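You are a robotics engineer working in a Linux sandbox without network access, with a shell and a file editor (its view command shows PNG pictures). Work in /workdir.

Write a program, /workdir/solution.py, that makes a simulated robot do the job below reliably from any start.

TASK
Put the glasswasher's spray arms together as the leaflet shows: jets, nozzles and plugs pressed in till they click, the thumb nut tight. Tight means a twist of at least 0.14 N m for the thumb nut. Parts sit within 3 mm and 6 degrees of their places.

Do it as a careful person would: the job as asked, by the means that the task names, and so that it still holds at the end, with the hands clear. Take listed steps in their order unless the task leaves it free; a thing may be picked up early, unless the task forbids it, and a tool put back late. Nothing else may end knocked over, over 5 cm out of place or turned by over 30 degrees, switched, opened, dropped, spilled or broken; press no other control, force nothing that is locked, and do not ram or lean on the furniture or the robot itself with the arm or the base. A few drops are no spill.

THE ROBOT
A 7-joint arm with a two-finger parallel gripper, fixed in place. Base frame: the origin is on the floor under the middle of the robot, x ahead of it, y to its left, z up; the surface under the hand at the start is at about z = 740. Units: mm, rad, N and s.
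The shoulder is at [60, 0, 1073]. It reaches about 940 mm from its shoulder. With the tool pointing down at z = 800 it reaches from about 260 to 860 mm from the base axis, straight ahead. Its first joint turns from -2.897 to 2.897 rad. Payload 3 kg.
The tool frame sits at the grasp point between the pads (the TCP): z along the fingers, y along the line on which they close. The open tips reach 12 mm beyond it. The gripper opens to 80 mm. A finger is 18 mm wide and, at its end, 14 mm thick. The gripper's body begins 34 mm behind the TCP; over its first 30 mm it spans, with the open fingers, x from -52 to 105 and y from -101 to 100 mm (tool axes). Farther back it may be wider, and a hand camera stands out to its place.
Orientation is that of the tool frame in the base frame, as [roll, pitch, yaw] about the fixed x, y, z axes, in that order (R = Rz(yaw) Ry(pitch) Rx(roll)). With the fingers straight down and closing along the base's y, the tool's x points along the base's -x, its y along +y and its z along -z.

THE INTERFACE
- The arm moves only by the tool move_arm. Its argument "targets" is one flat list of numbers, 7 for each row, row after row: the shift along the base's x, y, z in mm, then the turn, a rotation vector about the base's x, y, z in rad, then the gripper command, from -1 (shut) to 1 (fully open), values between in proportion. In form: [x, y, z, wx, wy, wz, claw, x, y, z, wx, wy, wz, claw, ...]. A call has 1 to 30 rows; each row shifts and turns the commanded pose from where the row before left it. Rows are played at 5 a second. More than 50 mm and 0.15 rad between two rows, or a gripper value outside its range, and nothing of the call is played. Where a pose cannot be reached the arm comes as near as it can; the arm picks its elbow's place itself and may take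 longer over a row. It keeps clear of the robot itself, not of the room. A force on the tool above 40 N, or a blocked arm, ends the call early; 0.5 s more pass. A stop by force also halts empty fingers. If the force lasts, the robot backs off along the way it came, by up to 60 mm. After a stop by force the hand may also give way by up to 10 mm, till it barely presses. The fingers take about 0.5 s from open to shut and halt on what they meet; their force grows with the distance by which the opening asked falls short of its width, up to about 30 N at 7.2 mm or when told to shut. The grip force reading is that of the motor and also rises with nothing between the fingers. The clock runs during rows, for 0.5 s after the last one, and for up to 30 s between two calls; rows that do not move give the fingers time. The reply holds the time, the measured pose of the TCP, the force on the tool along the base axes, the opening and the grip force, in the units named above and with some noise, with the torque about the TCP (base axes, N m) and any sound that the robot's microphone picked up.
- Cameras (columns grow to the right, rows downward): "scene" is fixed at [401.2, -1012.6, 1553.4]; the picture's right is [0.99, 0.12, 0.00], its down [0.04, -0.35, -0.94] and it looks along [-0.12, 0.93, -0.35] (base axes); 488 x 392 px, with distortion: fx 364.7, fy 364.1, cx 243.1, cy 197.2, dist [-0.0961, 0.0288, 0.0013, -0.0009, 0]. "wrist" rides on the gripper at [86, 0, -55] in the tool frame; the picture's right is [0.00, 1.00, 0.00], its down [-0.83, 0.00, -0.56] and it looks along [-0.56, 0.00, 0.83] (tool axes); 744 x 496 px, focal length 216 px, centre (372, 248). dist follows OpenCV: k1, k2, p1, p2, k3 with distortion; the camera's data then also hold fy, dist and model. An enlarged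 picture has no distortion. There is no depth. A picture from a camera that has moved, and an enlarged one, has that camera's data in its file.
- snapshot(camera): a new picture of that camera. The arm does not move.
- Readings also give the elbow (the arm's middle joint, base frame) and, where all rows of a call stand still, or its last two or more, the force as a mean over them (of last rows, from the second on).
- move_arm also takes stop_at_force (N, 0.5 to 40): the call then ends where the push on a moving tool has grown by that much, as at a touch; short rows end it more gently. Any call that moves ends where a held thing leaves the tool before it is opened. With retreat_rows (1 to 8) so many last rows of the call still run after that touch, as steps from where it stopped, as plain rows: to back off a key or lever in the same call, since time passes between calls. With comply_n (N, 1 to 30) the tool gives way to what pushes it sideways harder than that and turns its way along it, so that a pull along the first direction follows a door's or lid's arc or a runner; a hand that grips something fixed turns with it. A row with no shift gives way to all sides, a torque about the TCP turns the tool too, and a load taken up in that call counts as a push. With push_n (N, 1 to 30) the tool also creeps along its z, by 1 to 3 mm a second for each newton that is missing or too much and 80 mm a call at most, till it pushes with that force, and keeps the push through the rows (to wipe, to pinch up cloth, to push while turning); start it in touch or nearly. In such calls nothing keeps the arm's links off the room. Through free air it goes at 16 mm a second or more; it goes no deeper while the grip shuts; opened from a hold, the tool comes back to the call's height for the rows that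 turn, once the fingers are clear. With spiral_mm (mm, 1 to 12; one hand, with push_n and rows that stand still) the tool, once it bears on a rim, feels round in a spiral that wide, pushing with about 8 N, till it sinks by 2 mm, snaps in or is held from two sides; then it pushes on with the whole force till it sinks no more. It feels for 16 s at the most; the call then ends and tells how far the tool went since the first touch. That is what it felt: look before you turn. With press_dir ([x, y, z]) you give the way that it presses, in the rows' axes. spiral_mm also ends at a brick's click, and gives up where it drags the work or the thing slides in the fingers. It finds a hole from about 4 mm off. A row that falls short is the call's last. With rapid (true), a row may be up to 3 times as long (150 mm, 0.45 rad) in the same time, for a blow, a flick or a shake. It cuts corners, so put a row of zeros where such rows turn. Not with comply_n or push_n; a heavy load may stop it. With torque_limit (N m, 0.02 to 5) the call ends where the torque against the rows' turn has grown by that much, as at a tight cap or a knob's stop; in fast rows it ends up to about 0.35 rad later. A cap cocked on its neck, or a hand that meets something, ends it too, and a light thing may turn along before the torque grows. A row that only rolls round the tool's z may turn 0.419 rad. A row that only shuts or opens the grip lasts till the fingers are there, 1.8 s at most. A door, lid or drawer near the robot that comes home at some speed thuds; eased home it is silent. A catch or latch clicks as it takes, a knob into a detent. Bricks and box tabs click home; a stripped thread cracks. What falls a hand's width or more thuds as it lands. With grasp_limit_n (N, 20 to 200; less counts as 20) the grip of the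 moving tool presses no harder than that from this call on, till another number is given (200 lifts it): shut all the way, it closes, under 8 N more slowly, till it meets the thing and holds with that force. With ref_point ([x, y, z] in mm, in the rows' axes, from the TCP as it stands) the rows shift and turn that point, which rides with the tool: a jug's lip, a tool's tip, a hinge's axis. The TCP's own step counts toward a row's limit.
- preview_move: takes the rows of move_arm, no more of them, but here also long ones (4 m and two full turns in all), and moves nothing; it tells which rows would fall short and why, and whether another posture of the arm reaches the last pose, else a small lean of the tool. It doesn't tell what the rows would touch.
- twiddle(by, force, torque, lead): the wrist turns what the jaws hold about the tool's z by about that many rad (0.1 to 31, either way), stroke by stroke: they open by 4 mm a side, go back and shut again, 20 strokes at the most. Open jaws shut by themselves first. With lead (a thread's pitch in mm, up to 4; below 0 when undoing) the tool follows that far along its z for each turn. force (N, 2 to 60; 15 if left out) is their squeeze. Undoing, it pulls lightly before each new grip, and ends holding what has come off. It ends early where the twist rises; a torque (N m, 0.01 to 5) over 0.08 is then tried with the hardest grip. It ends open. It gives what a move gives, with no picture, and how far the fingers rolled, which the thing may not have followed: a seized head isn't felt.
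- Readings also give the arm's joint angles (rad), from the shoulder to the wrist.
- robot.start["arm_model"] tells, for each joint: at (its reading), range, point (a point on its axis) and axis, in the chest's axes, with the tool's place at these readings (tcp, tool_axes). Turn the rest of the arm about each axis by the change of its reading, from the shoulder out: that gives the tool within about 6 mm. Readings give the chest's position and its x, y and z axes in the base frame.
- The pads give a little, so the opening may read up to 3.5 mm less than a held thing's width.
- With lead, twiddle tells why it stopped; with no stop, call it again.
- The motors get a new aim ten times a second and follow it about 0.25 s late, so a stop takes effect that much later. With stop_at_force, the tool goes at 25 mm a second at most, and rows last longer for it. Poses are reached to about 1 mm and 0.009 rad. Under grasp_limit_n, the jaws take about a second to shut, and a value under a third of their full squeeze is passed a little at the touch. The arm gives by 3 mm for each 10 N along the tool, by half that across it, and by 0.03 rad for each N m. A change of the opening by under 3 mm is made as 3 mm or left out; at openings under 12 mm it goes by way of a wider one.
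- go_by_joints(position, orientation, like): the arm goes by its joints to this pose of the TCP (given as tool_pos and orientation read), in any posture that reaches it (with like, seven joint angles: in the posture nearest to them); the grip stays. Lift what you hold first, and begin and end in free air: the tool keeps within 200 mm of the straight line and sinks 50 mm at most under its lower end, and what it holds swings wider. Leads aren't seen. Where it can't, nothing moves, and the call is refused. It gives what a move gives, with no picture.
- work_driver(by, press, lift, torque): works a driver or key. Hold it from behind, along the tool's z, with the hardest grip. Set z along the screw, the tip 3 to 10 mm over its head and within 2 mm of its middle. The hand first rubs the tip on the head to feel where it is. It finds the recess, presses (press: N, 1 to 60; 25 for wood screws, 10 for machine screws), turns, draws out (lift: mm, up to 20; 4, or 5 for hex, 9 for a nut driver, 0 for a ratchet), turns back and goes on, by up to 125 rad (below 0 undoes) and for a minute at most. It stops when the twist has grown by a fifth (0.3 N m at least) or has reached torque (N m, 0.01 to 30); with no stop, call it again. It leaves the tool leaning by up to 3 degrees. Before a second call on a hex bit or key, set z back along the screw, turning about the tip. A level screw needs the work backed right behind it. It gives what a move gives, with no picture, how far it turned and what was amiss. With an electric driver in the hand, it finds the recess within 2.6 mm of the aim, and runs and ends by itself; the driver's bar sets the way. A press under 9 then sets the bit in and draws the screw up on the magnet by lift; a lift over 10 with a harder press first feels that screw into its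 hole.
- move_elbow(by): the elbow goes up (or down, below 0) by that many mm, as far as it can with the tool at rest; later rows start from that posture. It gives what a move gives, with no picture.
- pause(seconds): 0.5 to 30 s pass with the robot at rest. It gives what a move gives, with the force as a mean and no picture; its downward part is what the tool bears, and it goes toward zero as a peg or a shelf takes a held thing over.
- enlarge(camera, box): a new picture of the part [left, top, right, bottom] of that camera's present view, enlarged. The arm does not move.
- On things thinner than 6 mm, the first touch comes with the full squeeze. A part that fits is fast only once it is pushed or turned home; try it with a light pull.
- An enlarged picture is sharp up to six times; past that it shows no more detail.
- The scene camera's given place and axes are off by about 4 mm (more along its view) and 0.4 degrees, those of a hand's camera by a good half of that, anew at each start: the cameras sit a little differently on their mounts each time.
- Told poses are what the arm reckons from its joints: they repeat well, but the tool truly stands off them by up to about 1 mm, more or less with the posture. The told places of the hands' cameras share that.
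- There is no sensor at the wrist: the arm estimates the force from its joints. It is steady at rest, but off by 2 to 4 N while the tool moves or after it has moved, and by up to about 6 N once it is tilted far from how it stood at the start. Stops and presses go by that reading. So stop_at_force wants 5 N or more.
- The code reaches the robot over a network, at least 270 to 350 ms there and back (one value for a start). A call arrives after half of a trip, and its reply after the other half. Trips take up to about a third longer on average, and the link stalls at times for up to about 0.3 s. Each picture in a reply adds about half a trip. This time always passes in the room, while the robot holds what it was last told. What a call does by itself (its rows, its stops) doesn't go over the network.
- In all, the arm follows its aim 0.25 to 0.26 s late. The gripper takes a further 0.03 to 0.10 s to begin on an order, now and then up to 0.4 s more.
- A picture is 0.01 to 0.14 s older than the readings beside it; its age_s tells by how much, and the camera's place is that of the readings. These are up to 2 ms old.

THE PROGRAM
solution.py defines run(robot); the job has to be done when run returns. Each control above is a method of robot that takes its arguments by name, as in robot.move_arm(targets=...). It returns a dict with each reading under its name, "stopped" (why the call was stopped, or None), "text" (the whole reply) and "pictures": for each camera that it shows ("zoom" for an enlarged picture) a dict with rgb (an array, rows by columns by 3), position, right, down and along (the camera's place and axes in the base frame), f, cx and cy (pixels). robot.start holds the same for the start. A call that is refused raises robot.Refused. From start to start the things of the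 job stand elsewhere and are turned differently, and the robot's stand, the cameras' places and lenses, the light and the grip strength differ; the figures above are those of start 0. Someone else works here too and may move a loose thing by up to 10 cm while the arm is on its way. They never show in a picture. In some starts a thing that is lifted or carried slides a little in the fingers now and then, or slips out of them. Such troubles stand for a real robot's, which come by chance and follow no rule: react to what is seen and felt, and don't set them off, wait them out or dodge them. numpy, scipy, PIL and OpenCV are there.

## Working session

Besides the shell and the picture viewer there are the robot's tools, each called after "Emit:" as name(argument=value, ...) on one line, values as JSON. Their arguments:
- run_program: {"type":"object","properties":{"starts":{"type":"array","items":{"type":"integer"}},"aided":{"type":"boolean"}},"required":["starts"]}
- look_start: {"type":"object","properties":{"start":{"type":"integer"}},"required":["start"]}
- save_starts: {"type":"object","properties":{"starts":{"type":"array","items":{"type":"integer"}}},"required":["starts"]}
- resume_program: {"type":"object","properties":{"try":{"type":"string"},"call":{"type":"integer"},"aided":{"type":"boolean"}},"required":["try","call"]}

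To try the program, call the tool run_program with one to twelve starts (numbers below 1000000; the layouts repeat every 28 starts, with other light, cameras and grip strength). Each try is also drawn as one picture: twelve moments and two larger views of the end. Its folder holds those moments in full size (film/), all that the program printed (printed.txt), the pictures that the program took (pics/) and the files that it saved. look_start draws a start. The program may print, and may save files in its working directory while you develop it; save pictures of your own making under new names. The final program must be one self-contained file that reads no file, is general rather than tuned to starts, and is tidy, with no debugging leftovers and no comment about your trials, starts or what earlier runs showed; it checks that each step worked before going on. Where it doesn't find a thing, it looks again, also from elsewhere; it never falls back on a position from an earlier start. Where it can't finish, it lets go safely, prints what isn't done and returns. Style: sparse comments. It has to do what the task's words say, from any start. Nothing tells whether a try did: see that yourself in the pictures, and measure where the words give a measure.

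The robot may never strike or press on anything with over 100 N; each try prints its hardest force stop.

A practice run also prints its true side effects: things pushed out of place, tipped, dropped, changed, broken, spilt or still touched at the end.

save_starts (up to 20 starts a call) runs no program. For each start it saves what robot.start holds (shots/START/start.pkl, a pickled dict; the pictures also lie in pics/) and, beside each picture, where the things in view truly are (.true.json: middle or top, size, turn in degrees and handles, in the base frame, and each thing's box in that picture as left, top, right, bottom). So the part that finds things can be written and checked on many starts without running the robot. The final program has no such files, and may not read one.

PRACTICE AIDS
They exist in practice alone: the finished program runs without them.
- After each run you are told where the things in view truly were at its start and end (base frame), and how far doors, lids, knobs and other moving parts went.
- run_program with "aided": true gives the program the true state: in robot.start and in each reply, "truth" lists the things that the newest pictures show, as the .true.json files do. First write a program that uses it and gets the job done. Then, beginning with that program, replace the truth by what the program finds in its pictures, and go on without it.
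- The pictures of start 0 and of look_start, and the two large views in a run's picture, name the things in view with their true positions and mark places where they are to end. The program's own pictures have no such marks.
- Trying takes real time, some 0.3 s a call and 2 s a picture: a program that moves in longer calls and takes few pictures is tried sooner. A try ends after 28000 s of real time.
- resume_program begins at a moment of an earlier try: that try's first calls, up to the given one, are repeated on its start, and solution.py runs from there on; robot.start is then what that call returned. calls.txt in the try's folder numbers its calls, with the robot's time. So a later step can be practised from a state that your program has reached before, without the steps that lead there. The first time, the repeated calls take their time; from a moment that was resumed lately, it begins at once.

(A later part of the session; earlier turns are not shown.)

```bash
cd /workdir && cat src/75_plan.py src/85_choose.py
```

```text
SPINS = rot_z(np.radians(np.arange(0, 360, 12)))
HALF_TURNS = rot_z(np.array([0, np.pi]))
HOVER = 65.0
SIGHT_LINE = np.outer(np.linspace(0.3, 0.9, 9), CAMERA_AT)
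TILTS = np.radians([0, 12, -12, 24, -24, 33, 39, -33, 45, -39, -45, 52, -52, 60, -60, 68, 76, 84, 90])


def own_frame(part):
    """The thing's frame; a round part's is spun till its y is level."""
    return part.R if part.shape in ARMS else frame_about(part.axis) @ rot_z(np.pi / 2)


def side_grip(shape, tilt, cost, spread=9):
    """The ways to pinch a round part's side with the hand at one tilt to its axis."""
    turn, (low, high) = tool_frame(0.0, tilt), shape.band
    spots = np.array([[x, 0, z] for x in np.arange(-spread, spread + 1, 3.0) for z in np.arange(-1, 15.1, 1.5)])
    line = spots[:, None] + np.linspace(-0.5, 0.5, 31)[:, None] * (high - low) * turn[2]
    touch = ((np.abs(line[..., 0]) < 7.8) & (line[..., 2] < 11)).mean(1) * (high - low)
    costs = ramp(touch, 11, 4) ** 2 + 0.025 * np.abs(spots[:, 0]) + 0.004 * spots[:, 2]
    return SimpleNamespace(turn=turn, places=((low + high) / 2 * UP - spots @ turn.T)[touch > 4], costs=costs[touch > 4],
                           width=2 * shape.radius, cost=cost, spins=SPINS, true=True)


def top_grip(shape):
    """A pinch of a ring's topmost millimetres, for where the fingers cannot get down beside it."""
    grip = side_grip(shape, 0.0, 0.0)
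    grip.places, grip.costs = np.array([(shape.high + 8.6) * UP]), np.zeros(1)
    return grip


def bar_grip(yaw, tilt, along, heights, width):
    return SimpleNamespace(turn=tool_frame(yaw, tilt), places=np.array([[along, 0, z] for z in heights]), width=width,
                           costs=0.1 * np.arange(len(heights)), cost=2 * abs(tilt) + 0.025 * abs(along),
                           spins=HALF_TURNS, true=True)


def tilt_cost(tilt):
    """A lowered camera sees the seat edge-on, so such tilts are dear."""
    return 0.7 * abs(tilt) + 0.15 * (tilt < 0) + 4.5 * max(-tilt - 0.35, 0)


def fitting_grips(shape):
    """Grips with which a thing can be put in its place, the handiest first."""
    if shape is WASH_ARM:
        return [bar_grip(yaw, tilt, 0, (55, 57), 22.0) for tilt in (0, -0.2, 0.3, -0.4, 0.5, 0.7) for yaw in (np.pi / 2, 0)]
    if shape is RINSE_ARM:
        return [bar_grip(0, tilt, along, (15.5, 17.5), 22.0 if along else 40.0)
                for tilt in (0, -0.2, 0.3, -0.45, 0.55) for along in (0, 33, -33, 50, -50)]
    if shape is NUT:
        return [side_grip(shape, 0.0, 0.0, 0)]
    return sorted((side_grip(shape, tilt, tilt_cost(tilt)) for tilt in TILTS), key=lambda grip: grip.cost)


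def grabs(part):
    """Pinches of a push-fit part from above, across any two spots of it that friction will hold."""
    profile = np.array(part.shape.profile, float)
    section = np.linspace(profile[:-1], profile[1:], 6).reshape(-1, 1, 2)
    outline = (section[..., :1] * heading(np.arange(36) * np.pi / 18) + section[..., 1:] * UP).reshape(-1, 3)
    spots = np.array([[x, 0, z] for x in np.arange(-9, 9.1, 1.5) for z in np.arange(4, 14, 1.2)])
    grips = []
    for tilt in (0, 0.3, -0.3, 0.6):
        for turn in own_frame(part).T @ tool_frame(np.radians(np.arange(0, 360, 6)), tilt):
            points = outline @ turn
            ends = points[:, 1].min(), points[:, 1].max()
            zones = [points[np.abs(points[:, 1] - end) < 0.6] for end in ends]
            first, second = (zone.mean(0) for zone in zones)
            middle, skew = (first + second) / 2, np.arccos(unit(second - first)[1])
            pads = [spots[:, None] + zone - middle for zone in zones]
            margin = np.min([np.minimum(9 - np.abs(pad[..., 0]), 12 - pad[..., 2]).max(1) for pad in pads], 0)
            costs = ramp(margin, 5, 1) ** 2 + ramp(spots[:, 2], 8, 13) ** 2 + ramp(np.abs(spots[:, 0]), 3, 10) ** 2
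            if skew < 0.55:
                grips.append(SimpleNamespace(turn=turn, places=(middle - spots[margin > 1.2]) @ turn.T, costs=costs[margin > 1.2],
                                             width=ends[1] - ends[0], cost=0.5 + 4 * skew ** 2 + abs(tilt),
                                             spins=np.eye(3)[None], true=False))
    return sorted(grips, key=lambda grip: grip.cost)


def goal_set(origins, frames, costs, lifts, seats=None):
    """Poses in which a thing may be let go, from one of several heights above them."""
    count = len(frames)
    return SimpleNamespace(origins=np.broadcast_to(origins, (count, 3)), frames=np.array(frames),
                           costs=np.broadcast_to(costs, count), lifts=lifts, seats=seats or [None] * count)


class Planner:
    """Chooses the hand's poses for taking and placing; it shuns those that have failed."""

    def __init__(self, arm):
        self.arm, self.failed = arm, []

    def rate(self, things, origins, frames, turn, places, width, margin=6.0):
        """The cost of the hand's pose for each place of a grip and each frame of the thing, and the postures."""
        arm, R, p = self.arm, frames @ turn, origins + (frames @ places.T).transpose(2, 0, 1)
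        crowd, strain, q = np.zeros(p.shape[:2]), np.zeros(len(R)), np.zeros((len(R), 7))
        crowd[:, (R[:, 2, 2] > 0.05) | (np.abs(R[:, 2, 1]) > 0.3)] = np.inf

        def check(probes, rise, least, ample):
            k, s = np.nonzero(np.isfinite(crowd))
            if len(k):
                room = slack(things, probes, p[k, s] + rise * UP, R[s], ample)
                crowd[k, s] = np.maximum(crowd[k, s], np.where(room < least, np.inf, 1.5 * ramp(room, ample, least) ** 2))

        wide = fingers(width + margin).blocks
        check(skin(wide, 30.0), 0, 0.7, 3.0)
        check(HAND_SKIN[::9], 0, 3.0, 12.0)
        live = np.flatnonzero(np.isfinite(crowd).any(0))
        if not len(live):
            return crowd, q
        middle = p[:, live].mean(0)
        q[live], reached = arm.postures(middle, R[live])
        above, lifted = arm.solve(middle + HOVER * UP, R[live], q[live], 10)
        limit, poise = np.minimum(arm.ease(q[live]), arm.ease(above))
        room = arm_slack(things, arm, q[live])
        strain[live] = (ramp(limit, 0.4, 0.08) ** 2 + 1.5 * ramp(poise, 0.16, 0.04) ** 2 + ramp(room, 40, 8) ** 2
                        + 0.3 * (1 + R[live, 2, 2]) + 2 * np.abs(R[live, 2, 1]) + 0.02 * np.abs(q[live, 6]))
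        crowd[:, live[~(reached & lifted & (limit > 0.07) & (poise > 0.035) & (room > 6))]] = np.inf
        check(skin(wide, 3.5), 0, 0.7, 3.0)
        check(skin(fingers(width).blocks[[0, 3]], 3.5), 0, 0.7, 3.0)
        check(HAND_SKIN, 0, 3.0, 12.0)
        for rise in (8, 20, 40):
            check(skin(wide, 6.0), rise, 0.7, 3.0)
        for rise in (35, 70):
            check(HAND_SKIN[::2], rise, 3.0, 12.0)
        for pos, frame in self.failed:
            crowd += 0.8 * (norm(p - pos) < 8) * ((R * frame).sum((1, 2)) > 2.93)
        return crowd + strain, q

    def move(self, things, part, grips, goals, bound=np.inf):
        """The cheapest way to take a thing and bring it to one of the goals, or None."""
        best, own = None, own_frame(part)
        for grip in grips:
            if grip.cost + goals.costs.min() + 0.2 > bound or not len(grip.places):
                continue
            frames = own @ grip.spins
            take, take_q = self.rate(things, part.pos, frames, grip.turn, grip.places, grip.width)
            so_far = grip.cost + grip.costs + take.min(1)
            chosen = np.argsort(so_far)[:10]
            for lift, lift_cost in goals.lifts:
                chosen = chosen[so_far[chosen] + lift_cost + goals.costs.min() < bound]
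                if not len(chosen):
                    break
                put, put_q = self.rate(things, goals.origins + lift * UP, goals.frames, grip.turn, grip.places[chosen], grip.width)
                total = so_far[chosen, None] + put + goals.costs + lift_cost
                if part.shape.profile:
                    total += 0.6 * ramp(slack(things, SIGHT_LINE, goals.origins + 22 * UP, goals.frames @ grip.turn, 14.0), 14, 6)
                row, goal = np.unravel_index(total.argmin(), total.shape)
                if total[row, goal] < bound:
                    k, bound = chosen[row], total[row, goal]
                    spin = take[k].argmin()
                    best = SimpleNamespace(
                        cost=bound, part=part, grip=grip, lift=lift, seat=goals.seats[goal],
                        take_at=part.R.T @ frames[spin] @ grip.places[k], take_turn=part.R.T @ frames[spin] @ grip.turn,
                        take_q=take_q[spin], put_q=put_q[goal], held=Thing(part.shape, -grip.places[k] @ grip.turn, grip.turn.T),
                        target=Thing(part.shape, goals.origins[goal], goals.frames[goal]))
        return best

    def shun(self, plan):
        R = plan.target.R @ plan.held.R.T
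        self.failed += [(plan.part.world(plan.take_at), plan.part.R @ plan.take_turn), (plan.target.pos - R @ plan.held.pos, R)]


PUSH_FIT_LIFTS = ((1.0, 0.0), (3.0, 0.15), (4.5, 0.45))
RING_LIFTS = ((0.7, 0.0), (5.0, 0.15), (11.0, 0.35), (22.0, 0.9), (35.0, 1.6), (52.0, 2.4))
GROUND_LIFTS = ((0.8, 0.0), (3.0, 0.4))


def seats(shape):
    """The places of a kind of part, in the frame of the hub with the wash arm along x."""
    if shape in STACK:
        return [Thing(shape, STACK[shape] * UP, rot_z(np.pi / 2 * (shape is RINSE_ARM)))]
    bar = seats(RINSE_ARM if shape is NOZZLE else WASH_ARM)[0]
    return [Thing(shape, bar.world([along, 0, bar.shape.deck])) for along, size in bar.shape.holes.items()
            if 0 < size - shape.stem < 1]


def resting(shape, spot, frames):
    """Where the origin of a part lies when it touches the ground at a spot."""
    return spot - np.outer((np.array(frames)[:, 2] @ skin(shape.blocks, 3.0).T).min(1), UP)


def has_fallen(part):
    return part.axis[2] < 0.9 or part.pos[2] > RACK_Z + 25


class Chooser:
    """Decides which part goes where next."""

    def __init__(self, bench):
        self.bench, self.planner = bench, Planner(bench.hand.arm)

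    def wash_arm_turns(self):
        """Ways to lay the wash arm, dearer where holes would be hard to reach or loose parts covered."""
        bench, yaws = self.bench, np.radians(np.arange(0, 360, 10))
        spots = bench.stand.pos + np.stack([heading(yaws + k * np.pi / 2) * (125 if k % 2 else 139) for k in range(4)], 1)
        radius = norm((spots - bench.foot)[..., :2])
        costs = (2 * ramp(radius, 700, 820) ** 2 + ramp(radius, 430, 330) ** 2).sum(1)
        costs += ramp(distance_to(bench.fixtures, spots + 90 * UP, 130), 85, 30).sum(1)
        for thing in (thing for thing in bench.loose if thing.shape not in ARMS):
            along, across = np.abs(np.einsum("kij,i->jk", rot_z(yaws), thing.pos - bench.stand.pos)[:2])
            costs += 2 * ramp(np.hypot(np.maximum(along - 156, 0), across), 110, 35) ** 2
            if thing.shape in (NOZZLE, WASHER, NUT):
                costs += ramp(np.hypot(np.maximum(across - 142, 0), along), 110, 35) ** 2
        return rot_z(yaws), costs - costs.min()

    def seat_goals(self, shape, free):
        stand = self.bench.stand
        if shape is WASH_ARM:
            frames, costs = self.wash_arm_turns()
            return goal_set(stand.world(free[0].pos), frames, costs, ((1.0, 0.0), (3.5, 0.2)), free * len(frames))
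        spins = HALF_TURNS if shape is RINSE_ARM else SPINS
        origins = np.repeat([stand.world(seat.pos) for seat in free], len(spins), 0)
        frames = np.concatenate([rot_z(stand.yaw + seat.yaw) @ spins for seat in free])
        lifts = PUSH_FIT_LIFTS if shape.profile else RING_LIFTS[:1 if shape is NUT else 3 if shape in ARMS else None]
        costs = 0.005 * norm((origins - stand.pos)[:, :2])
        return goal_set(origins, frames, costs - costs.min(), lifts, [seat for seat in free for _ in spins])

    def rack_goals(self, shape):
        """The empty holes of the rack in which a part of this shape can be stood up."""
        holes = self.bench.rack.world(RACK.holes[(RACK.bores > shape.stem) & (RACK.bores < shape.radius - 1.5)])
        holes = holes[distance_to(self.bench.loose, holes + 5 * UP, 30.0) > shape.radius + 3]
        if len(holes):
            return goal_set(np.repeat(holes, len(SPINS), 0), np.tile(SPINS, (len(holes), 1, 1)), 0.0, PUSH_FIT_LIFTS)
        return None

    def free_spots(self, part):
        """The roomiest places on the trays and between them, as points on the ground."""
        bench = self.bench
        corners = np.vstack([tray.world([[x, y, 0] for x in (-95, 95) for y in (-140, 140)]) for tray in bench.trays])
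        outline = cv2.convexHull(corners[:, :2].astype(np.float32))
        grid = Grid(corners.mean(0), 520, 20.0)
        points = grid.world(np.argwhere(np.ones(grid.shape)), TABLE_Z)
        points = points[[cv2.pointPolygonTest(outline, tuple(point[:2]), False) > 0 for point in points]]
        points[distance_to(bench.trays, points + 2 * UP, 1.0) < 0, 2] = TRAY_Z
        rims = np.min([np.abs((np.abs(tray.local(points)[:, :2]) - [125, 170]).max(1)) for tray in bench.trays], 0)
        others = [thing for thing in bench.things(part, TABLE) if thing.shape is not TRAY]
        room = np.min([distance_to(others, points + rise * UP, 150.0) for rise in (8, 55, 95)], 0)
        scores = np.minimum(np.minimum(room, 45 + rims), 110) - 0.15 * np.abs(norm((points - bench.foot)[:, :2]) - 560)
        scores -= 0.05 * norm(points - part.pos)
        scores[(rims < 35) | (room < 35)] = -np.inf
        spots = []
        while len(spots) < 3 and np.isfinite(scores.max()):
            spots.append(points[scores.argmax()])
            scores[norm(points - spots[-1]) < 90] = -np.inf
        return spots

    def straight(self, part, goals):
        return self.planner.move(self.bench.things(part), part, fitting_grips(part.shape), goals)

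    def aside(self, part, goals=None):
        """A plan to lay a part in a free spot, from where it can go on to the goals."""
        shape, things, move = part.shape, self.bench.things(part), self.planner.move
        leans = np.radians([90, 97, 104, 110, 82] if shape.profile else [0])
        onward_grips = [side_grip(shape, tilt, tilt_cost(tilt) - 0.9 * bool(shape.profile))
                        for tilt in np.radians([76, 68, -45] if shape.profile else [0, 39])]
        for spot in self.free_spots(part):
            yaws, costs = np.radians(np.arange(0, 360, 30)), np.zeros(12)
            if goals:
                frames = rot_z(yaws if shape.profile else np.zeros(1)) @ rot([0, leans[0], 0])
                onward = [move(things, Thing(shape, origin, frame), onward_grips[:1 if shape is NUT else 3], goals)
                          for origin, frame in zip(resting(shape, spot, frames), frames)]
                costs += [0.5 * plan.cost if plan else np.inf for plan in onward]
            yaws, costs = yaws[np.isfinite(costs)], costs[np.isfinite(costs)]
            if not len(yaws):
                continue
            frames = [rot_z(yaw) @ rot([0, lean, 0]) @ half for yaw in yaws for lean in leans for half in HALF_TURNS]
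            laid = goal_set(resting(shape, spot, frames), frames,
                            np.add.outer(costs, 2.5 * np.abs(leans - leans[0])).repeat(2), GROUND_LIFTS)
            plan = move(things, part, [side_grip(shape, tilt, 0.0) for tilt in np.radians(np.arange(-180, 180, 7.5))], laid)
            if shape.profile and (not goals or abs(part.axis[2]) < 0.7):
                frames = rot_z(yaws - bearing(part.axis)) @ own_frame(part)
                as_it_is = goal_set(resting(shape, spot, frames), frames, costs, GROUND_LIFTS)
                plan = move(things, part, grabs(part), as_it_is, plan.cost if plan else np.inf) or plan
            if not shape.profile and not plan:
                # The fingertips may brush the tray's rim.
                sunk = [thing.moved(-2.5 * UP, np.eye(3)) if thing.shape is TRAY else thing for thing in things]
                plan = move(sunk, part, [top_grip(shape)], laid)
            if plan:
                return plan
        return None

    def good_moves(self, parts, goals):
        """Plans with the cost up to which each is taken at once; awkward parts go while there is room."""
        fallen = [part for part in parts if has_fallen(part)]
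        for part in fallen:
            yield self.straight(part, goals), 3.2
        for part in fallen:
            yield self.aside(part, goals), 4.0
        for part in parts[len(fallen):]:
            yield self.straight(part, goals), 3.5

    def last_resorts(self, parts, goals):
        bench, shape = self.bench, parts[0].shape
        if shape not in ARMS:
            for part in (part for part in parts if not has_fallen(part)):
                yield self.aside(part, goals)
        for part in parts:
            if shape.profile and not self.in_the_open(part):
                yield self.aside(part)
        holes = shape.profile and self.rack_goals(shape)
        for part in (part for part in parts if holes and has_fallen(part)):
            yield self.straight(part, holes) or self.aside(part, holes)
        for reach in (35, 70, 120):
            for blocker in nearby([thing for thing in bench.loose if thing.shape not in ARMS], parts[0].pos, reach):
                yield blocker not in parts and self.aside(blocker)

    def in_the_open(self, part):
        return any(norm(spot - part.pos) < 50 for spot in self.free_spots(part))

    def choose(self, shape, free):
        """The best next move toward getting one more part of this shape into a free seat."""
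        bench, goals, best = self.bench, self.seat_goals(shape, free), None
        parts = sorted(bench.all_of(shape),
                       key=lambda part: (part.pos[2] < RACK_Z + 25, not has_fallen(part), -norm(part.pos - bench.foot)))
        for plan, limit in self.good_moves(parts, goals):
            if plan and plan.cost < limit:
                return plan
            best = plan if plan and (not best or plan.cost < best.cost) else best
        return best or next(filter(None, self.last_resorts(parts, goals)), None)
```

```bash
cd /workdir && cat src/90_job.py
```

```text
NUT_PITCH, NUT_TORQUE = 1.25, 0.22
NUDGES = ((0, 0), (2.5, 0), (-2.5, 0), (1.3, 2.2), (-1.3, -2.2), (-1.3, 2.2), (1.3, -2.2), (5, 0), (-5, 0))
ORDER = (BUSH, WASH_ARM, JET, PLUG, SPACER, RINSE_ARM, NOZZLE, WASHER, NUT)


class Job:
    """The handling of the parts, one after another."""

    def __init__(self, robot):
        self.hand = Hand(robot)
        self.bench = Bench(self.hand)
        self.chooser = Chooser(self.bench)
        self.plan, self.gripped, self.doubts = None, None, []

    def next_plan(self, shape, free):
        bench = self.bench
        if not bench.all_of(shape):
            bench.search(shape)
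        if not bench.all_of(shape):
            raise Retry(f"no {shape.name} was found")
        plan = self.chooser.choose(shape, free)
        if not plan:
            bench.rescan(bench.all_of(shape)[0], 70)
            raise Retry(f"there is no way to take the {shape.name}")
        plan.spin = bench.stand.R.T @ plan.target.R
        return plan

    def close_up(self, thing, reach):
        return self.hand.look(thing.world(skin([[0, 0, 8, reach, reach, 16, 0]], 2 * reach)))

    def take_pose(self, height):
        plan = self.plan
        return plan.part.world(plan.take_at) + height * UP, plan.part.R @ plan.take_turn

    def take(self):
        hand, bench, part, grip = self.hand, self.bench, self.plan.part, self.plan.grip
        reach = 150 if part.shape in ARMS else 42
        hand.travel(bench.things(), *self.take_pose(HOVER), self.plan.take_q)
        hand.grip(grip.width + 6)
        bench.missed_at, views = part.pos, [self.close_up(part, reach)]
        bench.follow_rack(views, part.pos, 25)
        if part.shape.profile:
            shown = part.views + views
            rival = fit_any_way(part.shape, head_middle(part), shown, nearby(bench.things(part), part.pos))
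            if rival.support > 0.85 and rival.axis @ part.axis < np.cos(0.12):
                part.pos, part.R, part.views = rival.pos, rival.R, shown
                raise Retry("the part lies otherwise")
        for height in (24, 0):
            if not bench.follow_loose(part, views):
                hand.line(*self.take_pose(HOVER), 20.0)
                bench.rescan(part, 130)
                raise Retry("the part is not where it was")
            if not hand.feel_to(*self.take_pose(height), step=4.0 if height else 2.5, near=2.5):
                raise Retry("the fingers met something")
            if height:
                views.append(self.close_up(part, reach))
        self.gripped = self.plan.held.copy()
        self.gripped.pos += (self.take_pose(0)[0] - hand.pos) @ hand.R * [1, 0, 1]
        hand.grip(0)
        if not -4.5 - 3 * (not grip.true) < hand.width - grip.width < 2.5:
            raise Retry("the grip missed")
        bench.loose.remove(part)
        hand.load = self.gripped
        hand.line(hand.pos + 14 * UP, step=4.0)
        hand.check_load()
        hand.rise(HOVER - 14)
        hand.check_load()

    def look_past_load(self, points):
        """Measures how the thing sits between the pads, and gives the picture with the thing masked."""
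        hand = self.hand
        hand.check_load()
        view = hand.look(np.vstack([points, hand.carried().corners(8)]), at_load=True)
        seen = fit_held(self.gripped.moved(hand.pos, hand.R), view, hand.R[:, 1], nearby(self.bench.things(), hand.pos, 120))
        if seen:
            hand.load = Thing(hand.load.shape, (seen.pos - hand.pos) @ hand.R, hand.R.T @ seen.R)
            hand.load.support = seen.support
        view.hide([hand.carried()], 1.0)
        return view

    def pose_over(self, target, height):
        """The tool pose that has the held thing straight above its target."""
        load, R = self.hand.load, target.R @ self.plan.held.R.T
        R = turn_onto(R @ load.axis, target.axis) @ R
        if load.shape in ARMS:
            R = rot_z(wrap(target.yaw - bearing(R @ load.R[:, 0]))) @ R
        return target.pos + height * UP - R @ load.pos, R

    def let_go(self):
        hand = self.hand
        hand.grip(max(self.plan.grip.width, hand.width + 1) + 6)
        hand.load = None
        hand.line(hand.pos + 20 * UP, step=7.0)
        hand.rise(35)

    def set_down(self, target, lift, posture):
        """Stands or lays the held thing on the ground or in a hole of the rack, and looks how it came to rest."""
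        hand, bench = self.hand, self.bench
        hand.travel(bench.things(), *self.pose_over(target, HOVER), posture)
        hand.feel_to(*self.pose_over(target, 22))
        hand.check_load()
        if self.plan.grip.true:
            view, on_rack = self.look_past_load(target.corners(35)), bench.rack.local(target.pos)
            bench.follow_rack([view], target.pos, 1)
            target.pos = bench.rack.world(on_rack)
        hand.feel_to(*self.pose_over(target, 11))
        hand.feel_to(*self.pose_over(target, lift - 0.5), step=1.5, force=6.0)
        hand.check_load()
        self.let_go()
        bench.missed_at = target.pos
        bench.rescan(target, 70)

    def put_back(self):
        plan = self.plan
        self.set_down(Thing(plan.part.shape, plan.part.pos, self.take_pose(0)[1] @ plan.held.R), 1.0, plan.take_q)

    def height_over(self, seat):
        return self.bench.stand.local(self.hand.carried().pos)[2] - seat.pos[2]

    def seat_pose(self, height, nudge=(0, 0)):
        """The tool pose that has the held thing that high over its seat."""
        stand, plan = self.bench.stand, self.plan
        p, R = self.pose_over(Thing(plan.seat.shape, stand.world(plan.seat.pos), stand.R @ plan.spin), height)
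        side = unit(at_height(R[:, 1], 0))
        return p + nudge[0] * np.cross(UP, side) + nudge[1] * side, R

    def look_at_seat(self, earlier=()):
        bench, shape = self.bench, self.plan.seat.shape
        reach = 48 if shape.profile else 150 if shape in ARMS else 75
        view = self.look_past_load(bench.stand.world(self.plan.seat.pos + skin([[0, 0, 0, reach, reach, 10, 0]], 2 * reach)))
        if not bench.follow_stand([*earlier, view]):
            self.hand.rise(40)
            bench.find_stand()
            raise Retry("the hub was moved")
        return view

    def lower_in(self, entry, nudge):
        """Lowers the held thing from just over its seat; tells whether it went in."""
        hand, plan, seat = self.hand, self.plan, self.plan.seat
        hand.line(*self.seat_pose(entry + 2.5, nudge), step=2.0)
        if seat.shape is NUT:
            hand.feel_to(*self.seat_pose(entry - 7, 0.6 * np.array(nudge)), step=1.0, force=6.0)
            return self.height_over(seat) < entry - 3.5
        if seat.shape.profile:
            # The rinse arm rocks on the sleeve and then springs, so a miss is felt only well below the seat.
            lever, rest = norm(seat.pos[:2]) / 125 * (seat.shape is NOZZLE), hand.force[2]
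            hand.feel_to(*self.seat_pose(-1 - 6 * lever, nudge), step=1.5, force=8.0, near=3.0)
            sag = 5 * lever + 0.5 * lever ** 2 * max(hand.force[2] - rest, 0)
            return self.height_over(seat) + sag < max(plan.lift + 1.5, 5.3)
        if hand.feel_to(*self.seat_pose(entry - 7, nudge), step=1.5, near=3.0, tries=1):
            hand.feel_to(*self.seat_pose(plan.lift), step=3.0, force=12.0)
        return self.height_over(seat) < max(plan.lift + 2.5, 5.0)

    def bring(self):
        """Lines the held thing up over its seat and lowers it in, feeling round after a miss."""
        hand, seat, nudges = self.hand, self.plan.seat, list(NUDGES)
        entry = STEM if seat.shape.profile else SPINDLE_TIP - seat.pos[2]
        p, R = self.seat_pose(entry + 40)
        spots = p + np.outer([70, -70, 0] if seat.shape in ARMS else [0], R[:, 1])
        reached = hand.arm.solve(spots, np.tile(R, (len(spots), 1, 1)), self.plan.put_q)[1]
        hand.travel(self.bench.things(), spots[reached.argmax()], R, self.plan.put_q)
        first = self.look_at_seat()
        hand.line(*self.seat_pose(entry + 25), step=12.0)
        for _ in range(len(nudges)):
            hand.feel_to(*self.seat_pose(entry + 5))
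            self.look_at_seat([first])
            p, R = self.seat_pose(entry + 5)
            if norm(p - hand.pos) > 3 or norm(rotvec(R @ hand.R.T)) > 0.06:
                continue
            inside = self.lower_in(entry, nudges.pop(0))
            hand.check_load()
            if inside:
                return
            hand.line(hand.pos + (entry + 5 - self.height_over(seat)) * UP, step=5.0)
        hand.rise(40)
        raise Retry(f"the {seat.shape.name} does not go into its place")

    def seated(self, seat, allowance):
        """Whether a fresh picture shows the part in its seat."""
        bench, shape = self.bench, seat.shape
        view = self.close_up(bench.placed(seat), 150 if shape in ARMS else 50)
        bench.follow_stand([view], [bench.placed(seat)])
        part = bench.placed(seat)
        others = nearby(bench.things(), part.pos, 170)
        if shape.profile:
            trial = Window(shape, head_middle(part), [view], others, 0.7).fit(part.copy(), 8, level(0.4, 3, 0.02, 0.02))
        else:
            trial = fit(part.copy(), [view], (4, 3, 2, 1.5, 1), level(1, 3, 0.1 if shape in ARMS else 1e-5), others)
            trial.support *= shape in ARMS or ring_tone(trial, [view]) > 0.15
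        return trial.support > (0.7 if shape.profile else 0.4) and norm(trial.pos - part.pos) < allowance

    def confirm(self, seat, allowance):
        """Makes sure that a part is in its seat, from other sides if need be."""
        bench, part = self.bench, self.bench.placed(seat)
        if self.seated(seat, allowance):
            return True
        obstacles = [Thing(Shape().block(160 if seat.shape in ARMS else 25, 0, 0, 100), part.pos)]
        return any(bench.go_to_see(part.pos, turn, 0.5, 330 if seat.shape in ARMS else 230, obstacles)
                   and self.seated(seat, allowance) for turn in (0.0, 1.5, -1.5))

    def poke(self, spot):
        """The handiest way to put the shut fingertips on a spot of the stand: TCP offset, frame and posture."""
        hand, things, options = self.hand, self.bench.things(), []
        for tilt in (0, 0.15, -0.15, 0.3, -0.3, 0.5):
            turn = tool_frame(0.0, tilt)
            place = turn @ [8.0 * np.sign(tilt), 0, -12]
            costs, postures = self.chooser.planner.rate(things, self.bench.stand.world(spot), SPINS, turn, place[None], 0.0, 0.0)
            costs = costs[0] + 3 * abs(tilt) + 0.3 * (tilt != 0) + 0.1 * np.abs(postures - hand.q).max(1)
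            options += [(cost, spin @ place, spin @ turn, q) for cost, spin, q in zip(costs, SPINS, postures)]
        cost, *way = min(options, key=lambda option: option[0])
        return way if np.isfinite(cost) else None

    def level_rinse_arm(self, pressed):
        """A push on one end can leave the rinse arm wedged askew; a touch on the other end frees it."""
        hand, bench = self.hand, self.bench
        spot = pressed.pos * [1, -0.76, 1] + 4 * UP
        way = self.poke(spot)
        if way:
            goal, R = bench.stand.world(spot) + way[0], way[1]
            hand.aim_claw(0)
            hand.travel(bench.things(), goal + 45 * UP, R, way[2])
            hand.feel_to(goal - 4.5 * UP, R, step=3.0, force=8.0)
            hand.line(at_height(hand.pos, goal[2] + 20), step=7.0)
            hand.rise(35)

    def press_home(self, seat):
        """Pushes a part into its hole with the shut fingertips till it clicks."""
        hand, bench, top = self.hand, self.bench, seat.pos + (seat.shape.high + 1) * UP
        way = self.poke(top)
        if not way:
            return
        place, R, q = way
        hand.aim_claw(0)
        hover = (bench.things() + [bench.placed(seat)], bench.stand.world(top) + place + 30 * UP, R, q)
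        hand.travel(*hover)
        if not self.confirm(seat, 5.0):
            raise Retry(f"the {seat.shape.name} is not in its hole")
        if norm(hand.pos - hover[1]) > 10:
            hand.travel(*hover)
        goal, clicks = bench.stand.world(top) + place, hand.clicks
        self.chooser.planner.failed.append((goal, R))
        hand.feel_to(goal + 4 * UP, R)
        rest, radius = hand.force, norm(seat.pos[:2])
        outward, floor = unit(at_height(goal - bench.stand.pos, 0)), goal[2] - 8 - 0.16 * radius * (seat.shape is NOZZLE)
        hand.line(goal, R, step=1.5)
        while hand.clicks == clicks and not hand.stopped and hand.force[2] - rest[2] < 30 and hand.pos[2] > floor:
            # The push gives way sideways, and leans toward the spindle so that the hub does not tip.
            felt = hand.force - rest
            give = 0.05 * (at_height(felt, 0) - 0.15 * felt[2] * outward * (radius > 100))
            hand.play(np.tile(give - UP * (1.0 if felt[2] > 8 else 1.5), (2, 1)))
        hand.line(at_height(hand.pos, goal[2] + 4), step=3.0)
        hand.rise(40)

    def screw_down(self):
        """Turns the nut two turns at a time, setting the jaws square on it again in between."""
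        hand = self.hand
        start, thread = hand.pos, self.height_over(self.plan.seat)
        for turns in range(2, 21, 2):
            hand.read(hand.robot.twiddle(by=4 * np.pi, torque=NUT_TORQUE, lead=NUT_PITCH))
            hand.aim_claw(max(hand.width, 2 * NUT.radius + 10))
            if hand.width < 2 * NUT.radius - 5:
                hand.grip(2 * NUT.radius)
                raise Retry("the thumb nut fell off")
            if "torque asked" in hand.text:
                return
            hand.line(start - min(NUT_PITCH * turns, thread - 2) * UP, step=3.0)
        self.doubts.append("the thumb nut did not come tight")

    def mount(self):
        hand, bench, seat = self.hand, self.bench, self.plan.seat
        shape, clicks = seat.shape, hand.clicks
        self.bring()
        if shape is WASH_ARM:
            bench.stand.R = rot_z(hand.carried().yaw)
        bench.missed_at = bench.stand.world(seat.pos)
        if shape is NUT:
            self.screw_down()
        self.let_go()
        if shape.profile:
            for _ in range(3):
                if hand.clicks == clicks:
                    self.press_home(seat)
            if hand.clicks == clicks:
                self.doubts.append(f"a {shape.name} did not click")
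        elif not self.confirm(seat, 3.0):
            bench.search(shape)
            if bench.all_of(shape):
                raise Retry(f"the {shape.name} fell off")
            self.doubts.append(f"the {shape.name} was not seen in its place")
        bench.add_mounted(seat)
        bench.wanted[shape] -= 1

    def recover(self):
        """Gets the hand clear after a failed attempt; what it holds firmly stays in it."""
        hand, bench = self.hand, self.bench
        if hand.load and hand.holds():
            return
        if hand.load:
            bench.missed_at = hand.lost_at
        elif hand.holds():
            hand.grip(hand.width + 8)
        hand.load = None
        if hand.pos[2] < 880:
            hand.line(hand.pos + 20 * UP, step=7.0)
            hand.rise(45)
        if self.plan and bench.missing(self.plan.part.shape) > 0:
            bench.search(self.plan.part.shape)

    def fit_all(self, shape):
        hand, free, troubles, carried_troubles = self.hand, seats(shape), 0, 0
        while free:
            try:
                if not hand.load:
                    self.plan, carried_troubles = None, 0
                    self.plan = self.next_plan(shape, free)
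                    self.take()
                if carried_troubles % 3 == 2:
                    self.put_back()
                elif self.plan.seat:
                    self.mount()
                    free.remove(self.plan.seat)
                    troubles = -1
                    if shape is NOZZLE and norm(self.plan.seat.pos[:2]) > 100:
                        self.level_rinse_arm(self.plan.seat)
                else:
                    self.set_down(self.plan.target, self.plan.lift, self.plan.put_q)
                reason = f"the {shape.name} cannot be brought to its place"
            except (Retry, hand.robot.Refused) as trouble:
                reason, carried_troubles = str(trouble), carried_troubles + 1
                if self.plan:
                    self.chooser.planner.shun(self.plan)
                self.recover()
            troubles += 1
            if troubles > 12:
                raise GiveUp(reason)

    def stand_back(self):
        """Lets go of whatever is held and takes the hand clear."""
        hand = self.hand
        if hand.load:
            try:
                self.put_back()
            except (Retry, hand.robot.Refused):
                hand.feel_to(at_height(hand.pos, TABLE_Z + 14))
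                self.let_go()
        hand.rise(np.clip(1020 - hand.pos[2], 0, 150))


def run(robot):
    job = Job(robot)
    try:
        job.bench.survey()
        for shape in ORDER:
            job.fit_all(shape)
    except GiveUp as reason:
        left = ", ".join(f"{count} x {shape.name}" for shape, count in job.bench.wanted.items() if count)
        job.doubts.append(f"{reason}; not fitted: {left}")
    job.stand_back()
    print("Not done: " + "; ".join(job.doubts) if job.doubts else "The spray arms are assembled.")
```

```bash
cd /workdir && cat src/45_parts.py src/70_find.py
```

```text
TABLE_Z, TRAY_Z, RACK_Z = 739.3, 743.3, 757.3
STEM = 9.0


def push_fit(name, colour, radius, height, bevel, top, stem, tip, orifice):
    """A jet, plug or nozzle: the origin is at its shoulder, z runs toward its head."""
    shape = Shape(2.5).sweep([(radius, 0), (radius, height - bevel), (top, height)])
    shape.block(radius, radius, 0, height - bevel).block(top, top, 0, height)
    shape.block(stem, stem, 2 - STEM, 1).block(tip, tip, -STEM, 1)
    shape.profile = [(0, -STEM), (tip, -STEM), (stem, 2 - STEM), (stem, 0), (radius, 0), (radius, height - bevel),
                     (top, height), (0, height)]
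    shape.name, shape.radius, shape.low, shape.high, shape.band = name, radius, -STEM, height, (0, height - bevel)
    shape.colour, shape.orifice, shape.stem = colour, orifice, stem
    shape.close = Shape(1.2).sweep(shape.profile[1:-1], creases=[5])
    shape.close.blocks, shape.close.spacing = shape.blocks, 0.6
    if orifice:
        shape.close.hole(orifice, height)
    return shape


def ring(name, colour, radius, height, bore):
    shape = Shape(2.0).block(radius, radius, 0, height).sweep([(radius, 0), (radius, height)], creases=[1])
    if bore:
        shape.hole(bore, height)
    shape.name, shape.radius, shape.low, shape.high, shape.band = name, radius, 0.0, height, (0, height)
    shape.colour, shape.bore = colour, bore
    return shape


JET = push_fit("wash jet", "blue", 10.5, 16, 3, 8.2, 6, 4.3, 3.3)
PLUG = push_fit("end plug", "red", 12, 15, 2.2, 10, 8, 6.5, 0)
NOZZLE = push_fit("rinse nozzle", "yellow", 8.5, 18, 3, 6.1, 4, 2.5, 1.9)
BUSH = ring("bearing bush", "white", 20, 12, 7.4)
SPACER = ring("arm spacer", "black", 22, 20, 15.9)
WASHER = ring("thrust washer", "yellow", 17, 10, 7.4)
NUT = ring("thumb nut", "black", 17, 21, 0)

WASH_ARM = Shape().block((156, 18), 13, 0, 20).block(11, 1, 0, 54).block(9, 0, 0, 56)
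WASH_ARM.sweep([(2, 20), (2, 54), (0, 56)], (9, 9), [2]).keep(lambda p: p[:, 2] > 30).hole(0, 56, (7.4, 7.4))
WASH_ARM.sweep([(13, 0), (13, 20)], (143, 5), [1])
WASH_ARM.name, WASH_ARM.deck = "wash arm", 20.0
WASH_ARM.holes = {x * s: 8.3 if x > 120 else 6.3 for x in (40, 73, 106, 139) for s in (-1, 1)}
RINSE_ARM = Shape().block((142, 11), 6, 0, 17).block(20, 6, 0, 18)
RINSE_ARM.sweep([(6, 0), (6, 17)], (136, 5), [1]).keep(lambda p: np.abs(p[:, 0]) > 21)
RINSE_ARM.sweep([(6, 0), (6, 18)], (14, 14), [1]).keep(lambda p: (np.abs(p[:, 1]) > 11.5) | (np.abs(p[:, 0]) > 21))
RINSE_ARM.hole(0, 18, (11.4, 11.4))
RINSE_ARM.name, RINSE_ARM.deck = "rinse arm", 17.0
RINSE_ARM.holes = {x * s: 4.3 for x in (65, 125) for s in (-1, 1)}
for spray_arm in (WASH_ARM, RINSE_ARM):
    for along, size in spray_arm.holes.items():
        spray_arm.hole(size, spray_arm.deck, at=(along, 0))

HUB = Shape().block(70, 70, 0, 12).block(22, 22, 0, 36).block(7, 7, 0, 116).block(4, 4, 0, 132)
HUB.sweep([(70, 0), (70, 12), (25, 14), (21, 36)], creases=[1, 3]).hole(25, 14)
HUB.sweep([(7, 36), (7, 114.5), (5, 116)], creases=[1]).sweep([(3.7, 117), (3.7, 131), (3, 132)])
HUB.name = "hub"
SPINDLE_TIP = 132.0
STACK = {BUSH: 36.0, WASH_ARM: 48.0, SPACER: 68.0, RINSE_ARM: 88.0, WASHER: 106.0, NUT: 116.0}
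KIT = {WASH_ARM: 1, RINSE_ARM: 1, BUSH: 1, SPACER: 1, WASHER: 1, NUT: 1, JET: 6, PLUG: 2, NOZZLE: 4}
ARMS = (WASH_ARM, RINSE_ARM)

TRAY = Shape(5.0).block((125, 170), 16, 0, 4).sweep([(16, 0), (16, 10.5)], (109, 154))
for sign in (-1, 1):
    TRAY.block((113, 1.6), 0, 0, 11, (0, sign * 168.4)).block((1.6, 158), 0, 0, 11, (sign * 123.4, 0))
    TRAY.block(4.5, 4.5, 0, 11, (sign * 118.5, 163.5)).block(4.5, 4.5, 0, 11, (sign * 118.5, -163.5))
RACK = Shape().block((100, 65), 8, -14, 0).sweep([(8, -0.1), (8, 0)], (92, 57)).keep(lambda p: p[:, 2] > -0.05)
RACK.holes = np.array([[50.0 * column - 75, 45 * row - 45, 0] for column in range(4) for row in range(3)])
RACK.bores = np.array([6.8 if x < 0 else 8.8 if y > 0 else 4.8 for x, y, _ in RACK.holes])
for (x, y, _), size in zip(RACK.holes, RACK.bores):
    RACK.hole(size, 0, at=(x, y))
RACK_IN_TRAY = np.array([0.0, -80.0, RACK_Z - TABLE_Z])
LEAFLET = Shape(8.0).block((215, 160), 0, -30, 0, (0, 155))
LEAFLET_LEAN = 0.55
TABLE = Thing(Shape().block(3000, 0, -100, 0), [0, 0, TABLE_Z])


def fingers(opening):
    shape = Shape()
    for side in (-1, 1):
        for inner, outer, half, low, high in ((0, 14.3, 9, -6, 12), (0, 19, 10, -13, -6), (2, 24.5, 10.5, -34, -13)):
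            shape.block((half, (outer - inner) / 2), 0, low, high, (0, side * (opening / 2 + (inner + outer) / 2)))
    return shape


HAND = Shape().block((21, 101), 6, -50, -34).block((31, 102), 10, -105, -50).block((14, 30), 0, -82, -44, (-38, 0))
HAND.block((25, 14), 0, -105, -72, (55, 0))
HAND_FRONT = Shape().block((19, 400), 0, -60, -37)
HAND_SKIN = np.vstack([skin(HAND.blocks, 11.0), CAMERA_AT + skin([[0, 0, -12.5, 14, 13, 12.5, 0]], 7.0) @ CAMERA_AXES.T])


def balance(view, pixels):
    """Sets the colour gains so that these neutral pixels come out as a grey of 1."""
    view.lens.gain = (1 / np.maximum(np.median(pixels.reshape(-1, 3), axis=0), 1)).astype(np.float32)
    view.maps.clear()


def correlate(field, grid, points, weights, yaw):
    """The weighted sum of the field under a pattern of points, for every place of the pattern."""
    cells = np.rint(points[:, :2] @ rot_z(yaw - grid.yaw)[:2, :2].T / grid.step).astype(int)
    half = np.abs(cells).max(0) + 1
    kernel = np.zeros(2 * half[::-1] + 1, np.float32)
    np.add.at(kernel, (cells[:, 1] + half[1], cells[:, 0] + half[0]), weights)
    return cv2.filter2D(field.astype(np.float32), -1, kernel, borderType=cv2.BORDER_CONSTANT)


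def peaks(scores, count, apart):
    """The best places in a stack of score maps, as (score, layer, cell)."""
    best, layer, found = scores.max(0), scores.argmax(0), []
    for _ in range(count):
        row, column = np.unravel_index(best.argmax(), best.shape)
        found.append((best[row, column], layer[row, column], (column, row)))
        cv2.circle(best, (int(column), int(row)), int(apart), -9.0, -1)
    return found


def colour_field(views, name, grid, z):
    free = [view.flatten("free", grid, z) for view in views]
    total = sum(np.minimum(view.flatten(name, grid, z), 1) * f for view, f in zip(views, free))
    return total / np.maximum(sum(free), min(2, len(views)))


def edge_field(views, grid, z):
    """Edge directions on the plane z as doubled angles, averaged over the views."""
    total, seen = np.zeros((2, *grid.shape), np.float32), 0
    for view in views:
        image = np.log(view.flatten("rgb", grid, z) + 0.2)
        free = cv2.erode(view.flatten("free", grid, z), np.ones((3, 3), np.uint8)) > 0.99
        gx, gy = cv2.Sobel(image, -1, 1, 0), cv2.Sobel(image, -1, 0, 1)
        total += np.stack([(gx * gx - gy * gy).sum(2), 2 * (gx * gy).sum(2)]) * free / ((gx * gx + gy * gy).sum(2) + 0.3)
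        seen = seen + free
    return [cv2.GaussianBlur(part / np.maximum(seen, min(2, len(views))), (0, 0), 0.7) for part in total]


def edge_scores(shape, views, grid, z, yaws):
    """How well the shape's upper edges lie on picture edges, at every place and yaw."""
    edges = shape.edges[shape.creases | (shape.edges[:, 3, 2] > 0.99)]
    heights = np.round(edges[:, 0, 2] / 2) * 2
    scores = np.zeros((len(yaws), *grid.shape), np.float32)
    for height in np.unique(heights):
        points, tangents = edges[heights == height, 0], edges[heights == height, 1]
        if len(points) > 0.1 * len(edges):
            cos, sin = edge_field(views, grid, z + points[:, 2].mean())
            for score, yaw in zip(scores, yaws):
                twice = 2 * (bearing(tangents) + yaw - grid.yaw)
                score -= correlate(cos, grid, points, np.cos(twice), yaw) + correlate(sin, grid, points, np.sin(twice), yaw)
    return scores / len(edges)


def find_trays(view, foot):
    grid, yaws = Grid(foot, 1150, 7.0), np.radians(np.arange(0, 180, 4))
    green = colour_field([view], "green", grid, TRAY_Z + 4)
    rim = TRAY.edges[TRAY.edges[:, 0, 2] > 0]
    points = np.vstack([rim[:, 0] - 9 * rim[:, 2], rim[:, 0] + 14 * rim[:, 2]])
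    scores = np.array([correlate(green, grid, points, np.repeat([1, -1], len(rim)) / len(rim), yaw) for yaw in yaws])
    trays = []
    for score, layer, cell in peaks(scores, 2, 220 / grid.step):
        pos, yaw = grid.world(cell, TABLE_Z), yaws[layer]
        if score > 0.55 and 250 < norm((pos - foot)[:2]) < 1000:
            trays.append(Thing(TRAY, pos, rot_z(yaw + np.pi * (heading(yaw + np.pi / 2) @ (pos - foot) < 0))))
            trays[-1].support = score
    return trays


def ring_tone(thing, views):
    """The share of a ring's top face that shows its colour."""
    shape, shares = thing.shape, []
    points = thing.world(heading(np.arange(16) * np.pi / 8) * (shape.radius + shape.bore) / 2 + shape.high * UP)
    for view in views:
        shares += list(view.sample(shape.colour, view.project(points))[view.sees(points), 0].clip(0, 1))
    return np.mean(shares) if shares else 0.0


def find_level(shape, views, grid, heights, yaws=(0.0,), others=(), count=3):
    """The best match of an upright shape that rests near one of the heights, or None."""
    scores = np.concatenate([edge_scores(shape, views, grid, z, yaws) for z in heights])
    if shape.colour:
        face = heading(np.arange(24) * np.pi / 12) * (shape.radius + shape.bore) / 2
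        tones = [correlate(colour_field(views, shape.colour, grid, z + shape.high), grid, face, 1 / 24, 0.0) for z in heights]
        scores = (np.maximum(scores, 0) + 0.1) * ramp(np.array(tones), 0.05, 0.55)
    found = []
    for _, layer, cell in peaks(scores, count, 12 / grid.step):
        thing = Thing(shape, grid.world(cell, heights[layer // len(yaws)]), rot_z(yaws[layer % len(yaws)]))
        fit(thing, views, (5, 3, 2, 1.5, 1), level(10, 3, 0.1 if len(yaws) > 1 else 1e-5), others)
        if shape.colour:
            gap = distance_to(others, thing.world(skin(shape.blocks, 6.0)), 9.0).min()
            thing.support *= ramp(ring_tone(thing, views), 0.1, 0.7) * (-7 < gap < 6)
        found.append(thing)
    best = max(found, key=lambda thing: thing.support)
    return best if best.support > 0.3 else None


def find_leaflet(views, middle, yaw):
    """The leaning card, from the bright foot line nearest the front."""
    grid, yaws = Grid(middle, (420, 260), 3.0, yaw), yaw + np.radians(np.arange(-20, 21, 1.5))
    foot = np.outer(np.linspace(-208, 208, 120), [1.0, 0.0])
    steps = []
    for view in views:
        light = cv2.dilate(np.log(view.flatten("grey", grid, TABLE_Z + 2) + 0.2), np.ones((2, 2), np.uint8))
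        free = cv2.erode(view.flatten("free", grid, TABLE_Z + 2), np.ones((13, 3), np.uint8)) > 0.99
        front = np.roll(ndimage.median_filter(light, (7, 1)), 5, 0)
        behind = np.roll(ndimage.median_filter(light, (5, 1)), -3, 0)
        green = cv2.dilate(view.flatten("green", grid, TABLE_Z + 2), np.ones((9, 3), np.uint8))
        steps.append(np.where(free, np.clip((behind - front) / 0.25, -1, 1) * (1 - green), np.nan))
    field = np.nan_to_num(np.fmin.reduce(steps))
    ends = np.outer(np.r_[-250:-220:3, 220:250:3], [1.0, 0.0])
    weights = np.r_[np.ones(len(foot)), -np.ones(len(ends))] / len(foot)
    scores = np.array([correlate(field, grid, np.vstack([foot, ends]), weights, y) for y in yaws])
    score, layer, cell = peaks(ndimage.uniform_filter1d(scores, 3, 1), 1, 1)[0]
    if score > 0.4:
        return Thing(LEAFLET, grid.world(cell, TABLE_Z), rot_z(yaws[layer]) @ rot([np.pi / 2 - LEAFLET_LEAN, 0, 0]))
    return None


def find_heaps(views, grid):
    """Large blue patches, such as a cloth, as tall blocks."""
    blue = (colour_field(views, "blue", grid, TABLE_Z + 25) > 0.3).astype(np.uint8)
    blue = cv2.morphologyEx(blue, cv2.MORPH_OPEN, np.ones((int(55 / grid.step),) * 2, np.uint8))
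    heaps = []
    for contour in cv2.findContours(blue, cv2.RETR_EXTERNAL, cv2.CHAIN_APPROX_SIMPLE)[0]:
        corner, size = np.reshape(cv2.boundingRect(contour), (2, 2))
        shape = Shape().block(size * grid.step / 2 + 15, 30, 0, 170)
        heaps.append(Thing(shape, grid.world(corner + size / 2, TABLE_Z), grid.axes))
    return heaps


FREE_POSE = np.array([8.0, 8.0, 8.0, 0.6, 0.6, 0.6])
START_AXES = np.vstack([heading(np.arange(n) * 2 * np.pi / n + tilt) * np.sin(tilt) + UP * np.cos(tilt)
                        for n, tilt in ((6, 0.7), (8, np.pi / 2), (5, 2.4))])


def fit_any_way(shape, middle, views, others):
    """The likeliest resting pose of a push-fit part whose head lies about middle."""
    coarse = Window(shape, middle, views, others, 2.0)
    rough = [coarse.fit(Thing(shape, middle - 5 * axis, frame_about(axis)), 4, FREE_POSE) for axis in START_AXES]
    rough.sort(key=lambda part: -part.support)
    middle, probes, trials = head_middle(rough[0]), skin(shape.blocks, 3.0), []
    window = Window(shape, middle, views, others, 1.0)

    def judge(part, solids, bonus):
        gap = abs(distance_to(solids, part.world(probes), 9.0).min()) if solids else 0.0
        trials.append((np.log(1 - min(part.support, 0.999)) - bonus + 0.12 * max(gap - 1.2, 0), part))

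    for part in rough[:4]:
        judge(window.fit(part, 6, FREE_POSE), [TABLE, *others], 0.0)
    for floor in (TABLE_Z, TRAY_Z, TRAY_Z + 7, RACK_Z):
        for axis, rise in ((UP, STEM), (-UP, shape.high)):
            if abs(floor + rise + 6 * axis[2] - middle[2]) < 9:
                part = Thing(shape, at_height(middle, floor + rise), frame_about(axis))
                judge(window.fit(part, 4, level(8, 0.15)), [TABLE, *others], 0.45)
    for rack in (thing for thing in others if thing.shape is RACK):
        for hole in rack.world(RACK.holes):
            if norm(hole + 7 * UP - middle) < 9:
                judge(window.fit(Thing(shape, hole), 3, level(1.5, 0.15)), [], 0.5)
    return min(trials, key=lambda trial: trial[0])[1]


def fit_held(start, view, side, others):
    """The pose of a thing between the pads, where it may have slid down or swung about the closing line."""
    shape, trials = start.shape, []
    across = unit(np.cross(start.pos - view.eye, side))
    axes = np.column_stack([np.cross(side, across), side, across])
    # Size tells little about depth, so guesses that fix the depth come first.
    firm = [0.1, 1.0, 2.0, 0.005, 0.04 if shape.profile else 0.005, 0.005]
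    free = [3.0, 2.0, 3.0, 0.05, 0.3, 0.05] if shape.profile else [2.5, 1.0, 2.5, 0.005, 0.08, 0.005]
    guesses = [(firm, slide, 0) for slide in (0, 2.5, 5, 8, 12) if shape not in ARMS]
    guesses += [(free, slide, swing) for swing in (0, 0.3, -0.3)[:3 if shape.profile else 1] for slide in (0, 4, 8, 12)]
    window = shape.profile and Window(shape, head_middle(start), [view], others, 0.8)
    for spread, slide, swing in guesses:
        guess = Thing(shape, start.pos - slide * UP, rot(swing * side) @ start.R)
        if window and spread is free:
            window.fit(guess, 15, spread, axes)
        trial = fit(Thing(shape.close, guess.pos, guess.R), [view], (3, 2, 1.2, 0.8, 0.6, 0.6), spread, others, axes)
        stray = abs((trial.pos - guess.pos) @ across) if spread is firm else 0.0
        trials.append((trial.support - 0.004 * stray ** 2 - 0.003 * slide - 0.07 * (spread is free), trial))
        if trial.support > 0.86 and stray < 2:
            break
    best = max(trials, key=lambda trial: trial[0])[1]
    shown, whole = (len(visible_edges(best, view, things)[0]) for things in (others, ()))
    return best if best.support > (0.55 if shape.profile else 0.4) and shown > 0.5 * whole else None


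def nearby(things, point, reach=50.0):
    return [thing for thing in things if thing is not TABLE and thing.distance(point) < reach]


def find_push_fits(shape, views, grid, others, count, top=44.0):
    """Parts of one colour, from where the views agree on that colour; the other things are left out."""
    heights = TABLE_Z + np.arange(2, top, 3.0)
    volume = np.array([colour_field(views, shape.colour, grid, z) for z in heights]) ** 2
    volume = ndimage.uniform_filter(volume, [3, *[int(1.3 * shape.radius / grid.step)] * 2], mode="constant")
    volume -= ndimage.uniform_filter(volume.max(0), int(70 / grid.step))
    solids, found = [thing for thing in others if thing.shape not in (TRAY, RACK, TABLE.shape, HUB, *ARMS)], []

    def estimate(middle, rest):
        shown, near = [view for view in views if view.sees(middle)], nearby(others + rest, middle)
        part = fit_any_way(shape, middle, shown, near)
        probes, part.views = part.world(np.vstack([skin(shape.blocks, 3.0), 5 * UP])), shown
        rests = distance_to([TABLE, *near], probes, 9.0).min() < 4
        part.support *= len(shown) > 1 and rests and distance_to(solids + rest, probes, 1.0).min() > -3.5
        return part

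    for score, layer, cell in peaks(volume, count + 14, 1.5 * shape.radius / grid.step):
        middle = grid.world(cell, heights[layer])
        sure = sum(part.support > 0.9 for part in found)
        if score > 0.1 and sure < count and len(found) < count + 2 and distance_to(solids + found, middle, 5.0) > 3:
            found += [part for part in [estimate(middle, found)] if part.support > 0.45]
    for k, part in enumerate(found):
        rest = found[:k] + found[k + 1:]
        if nearby(rest, head_middle(part), 32):
            found[k] = estimate(head_middle(part), rest)
    return sorted((part for part in found if part.support > 0.7), key=lambda part: -part.support)[:count]
```

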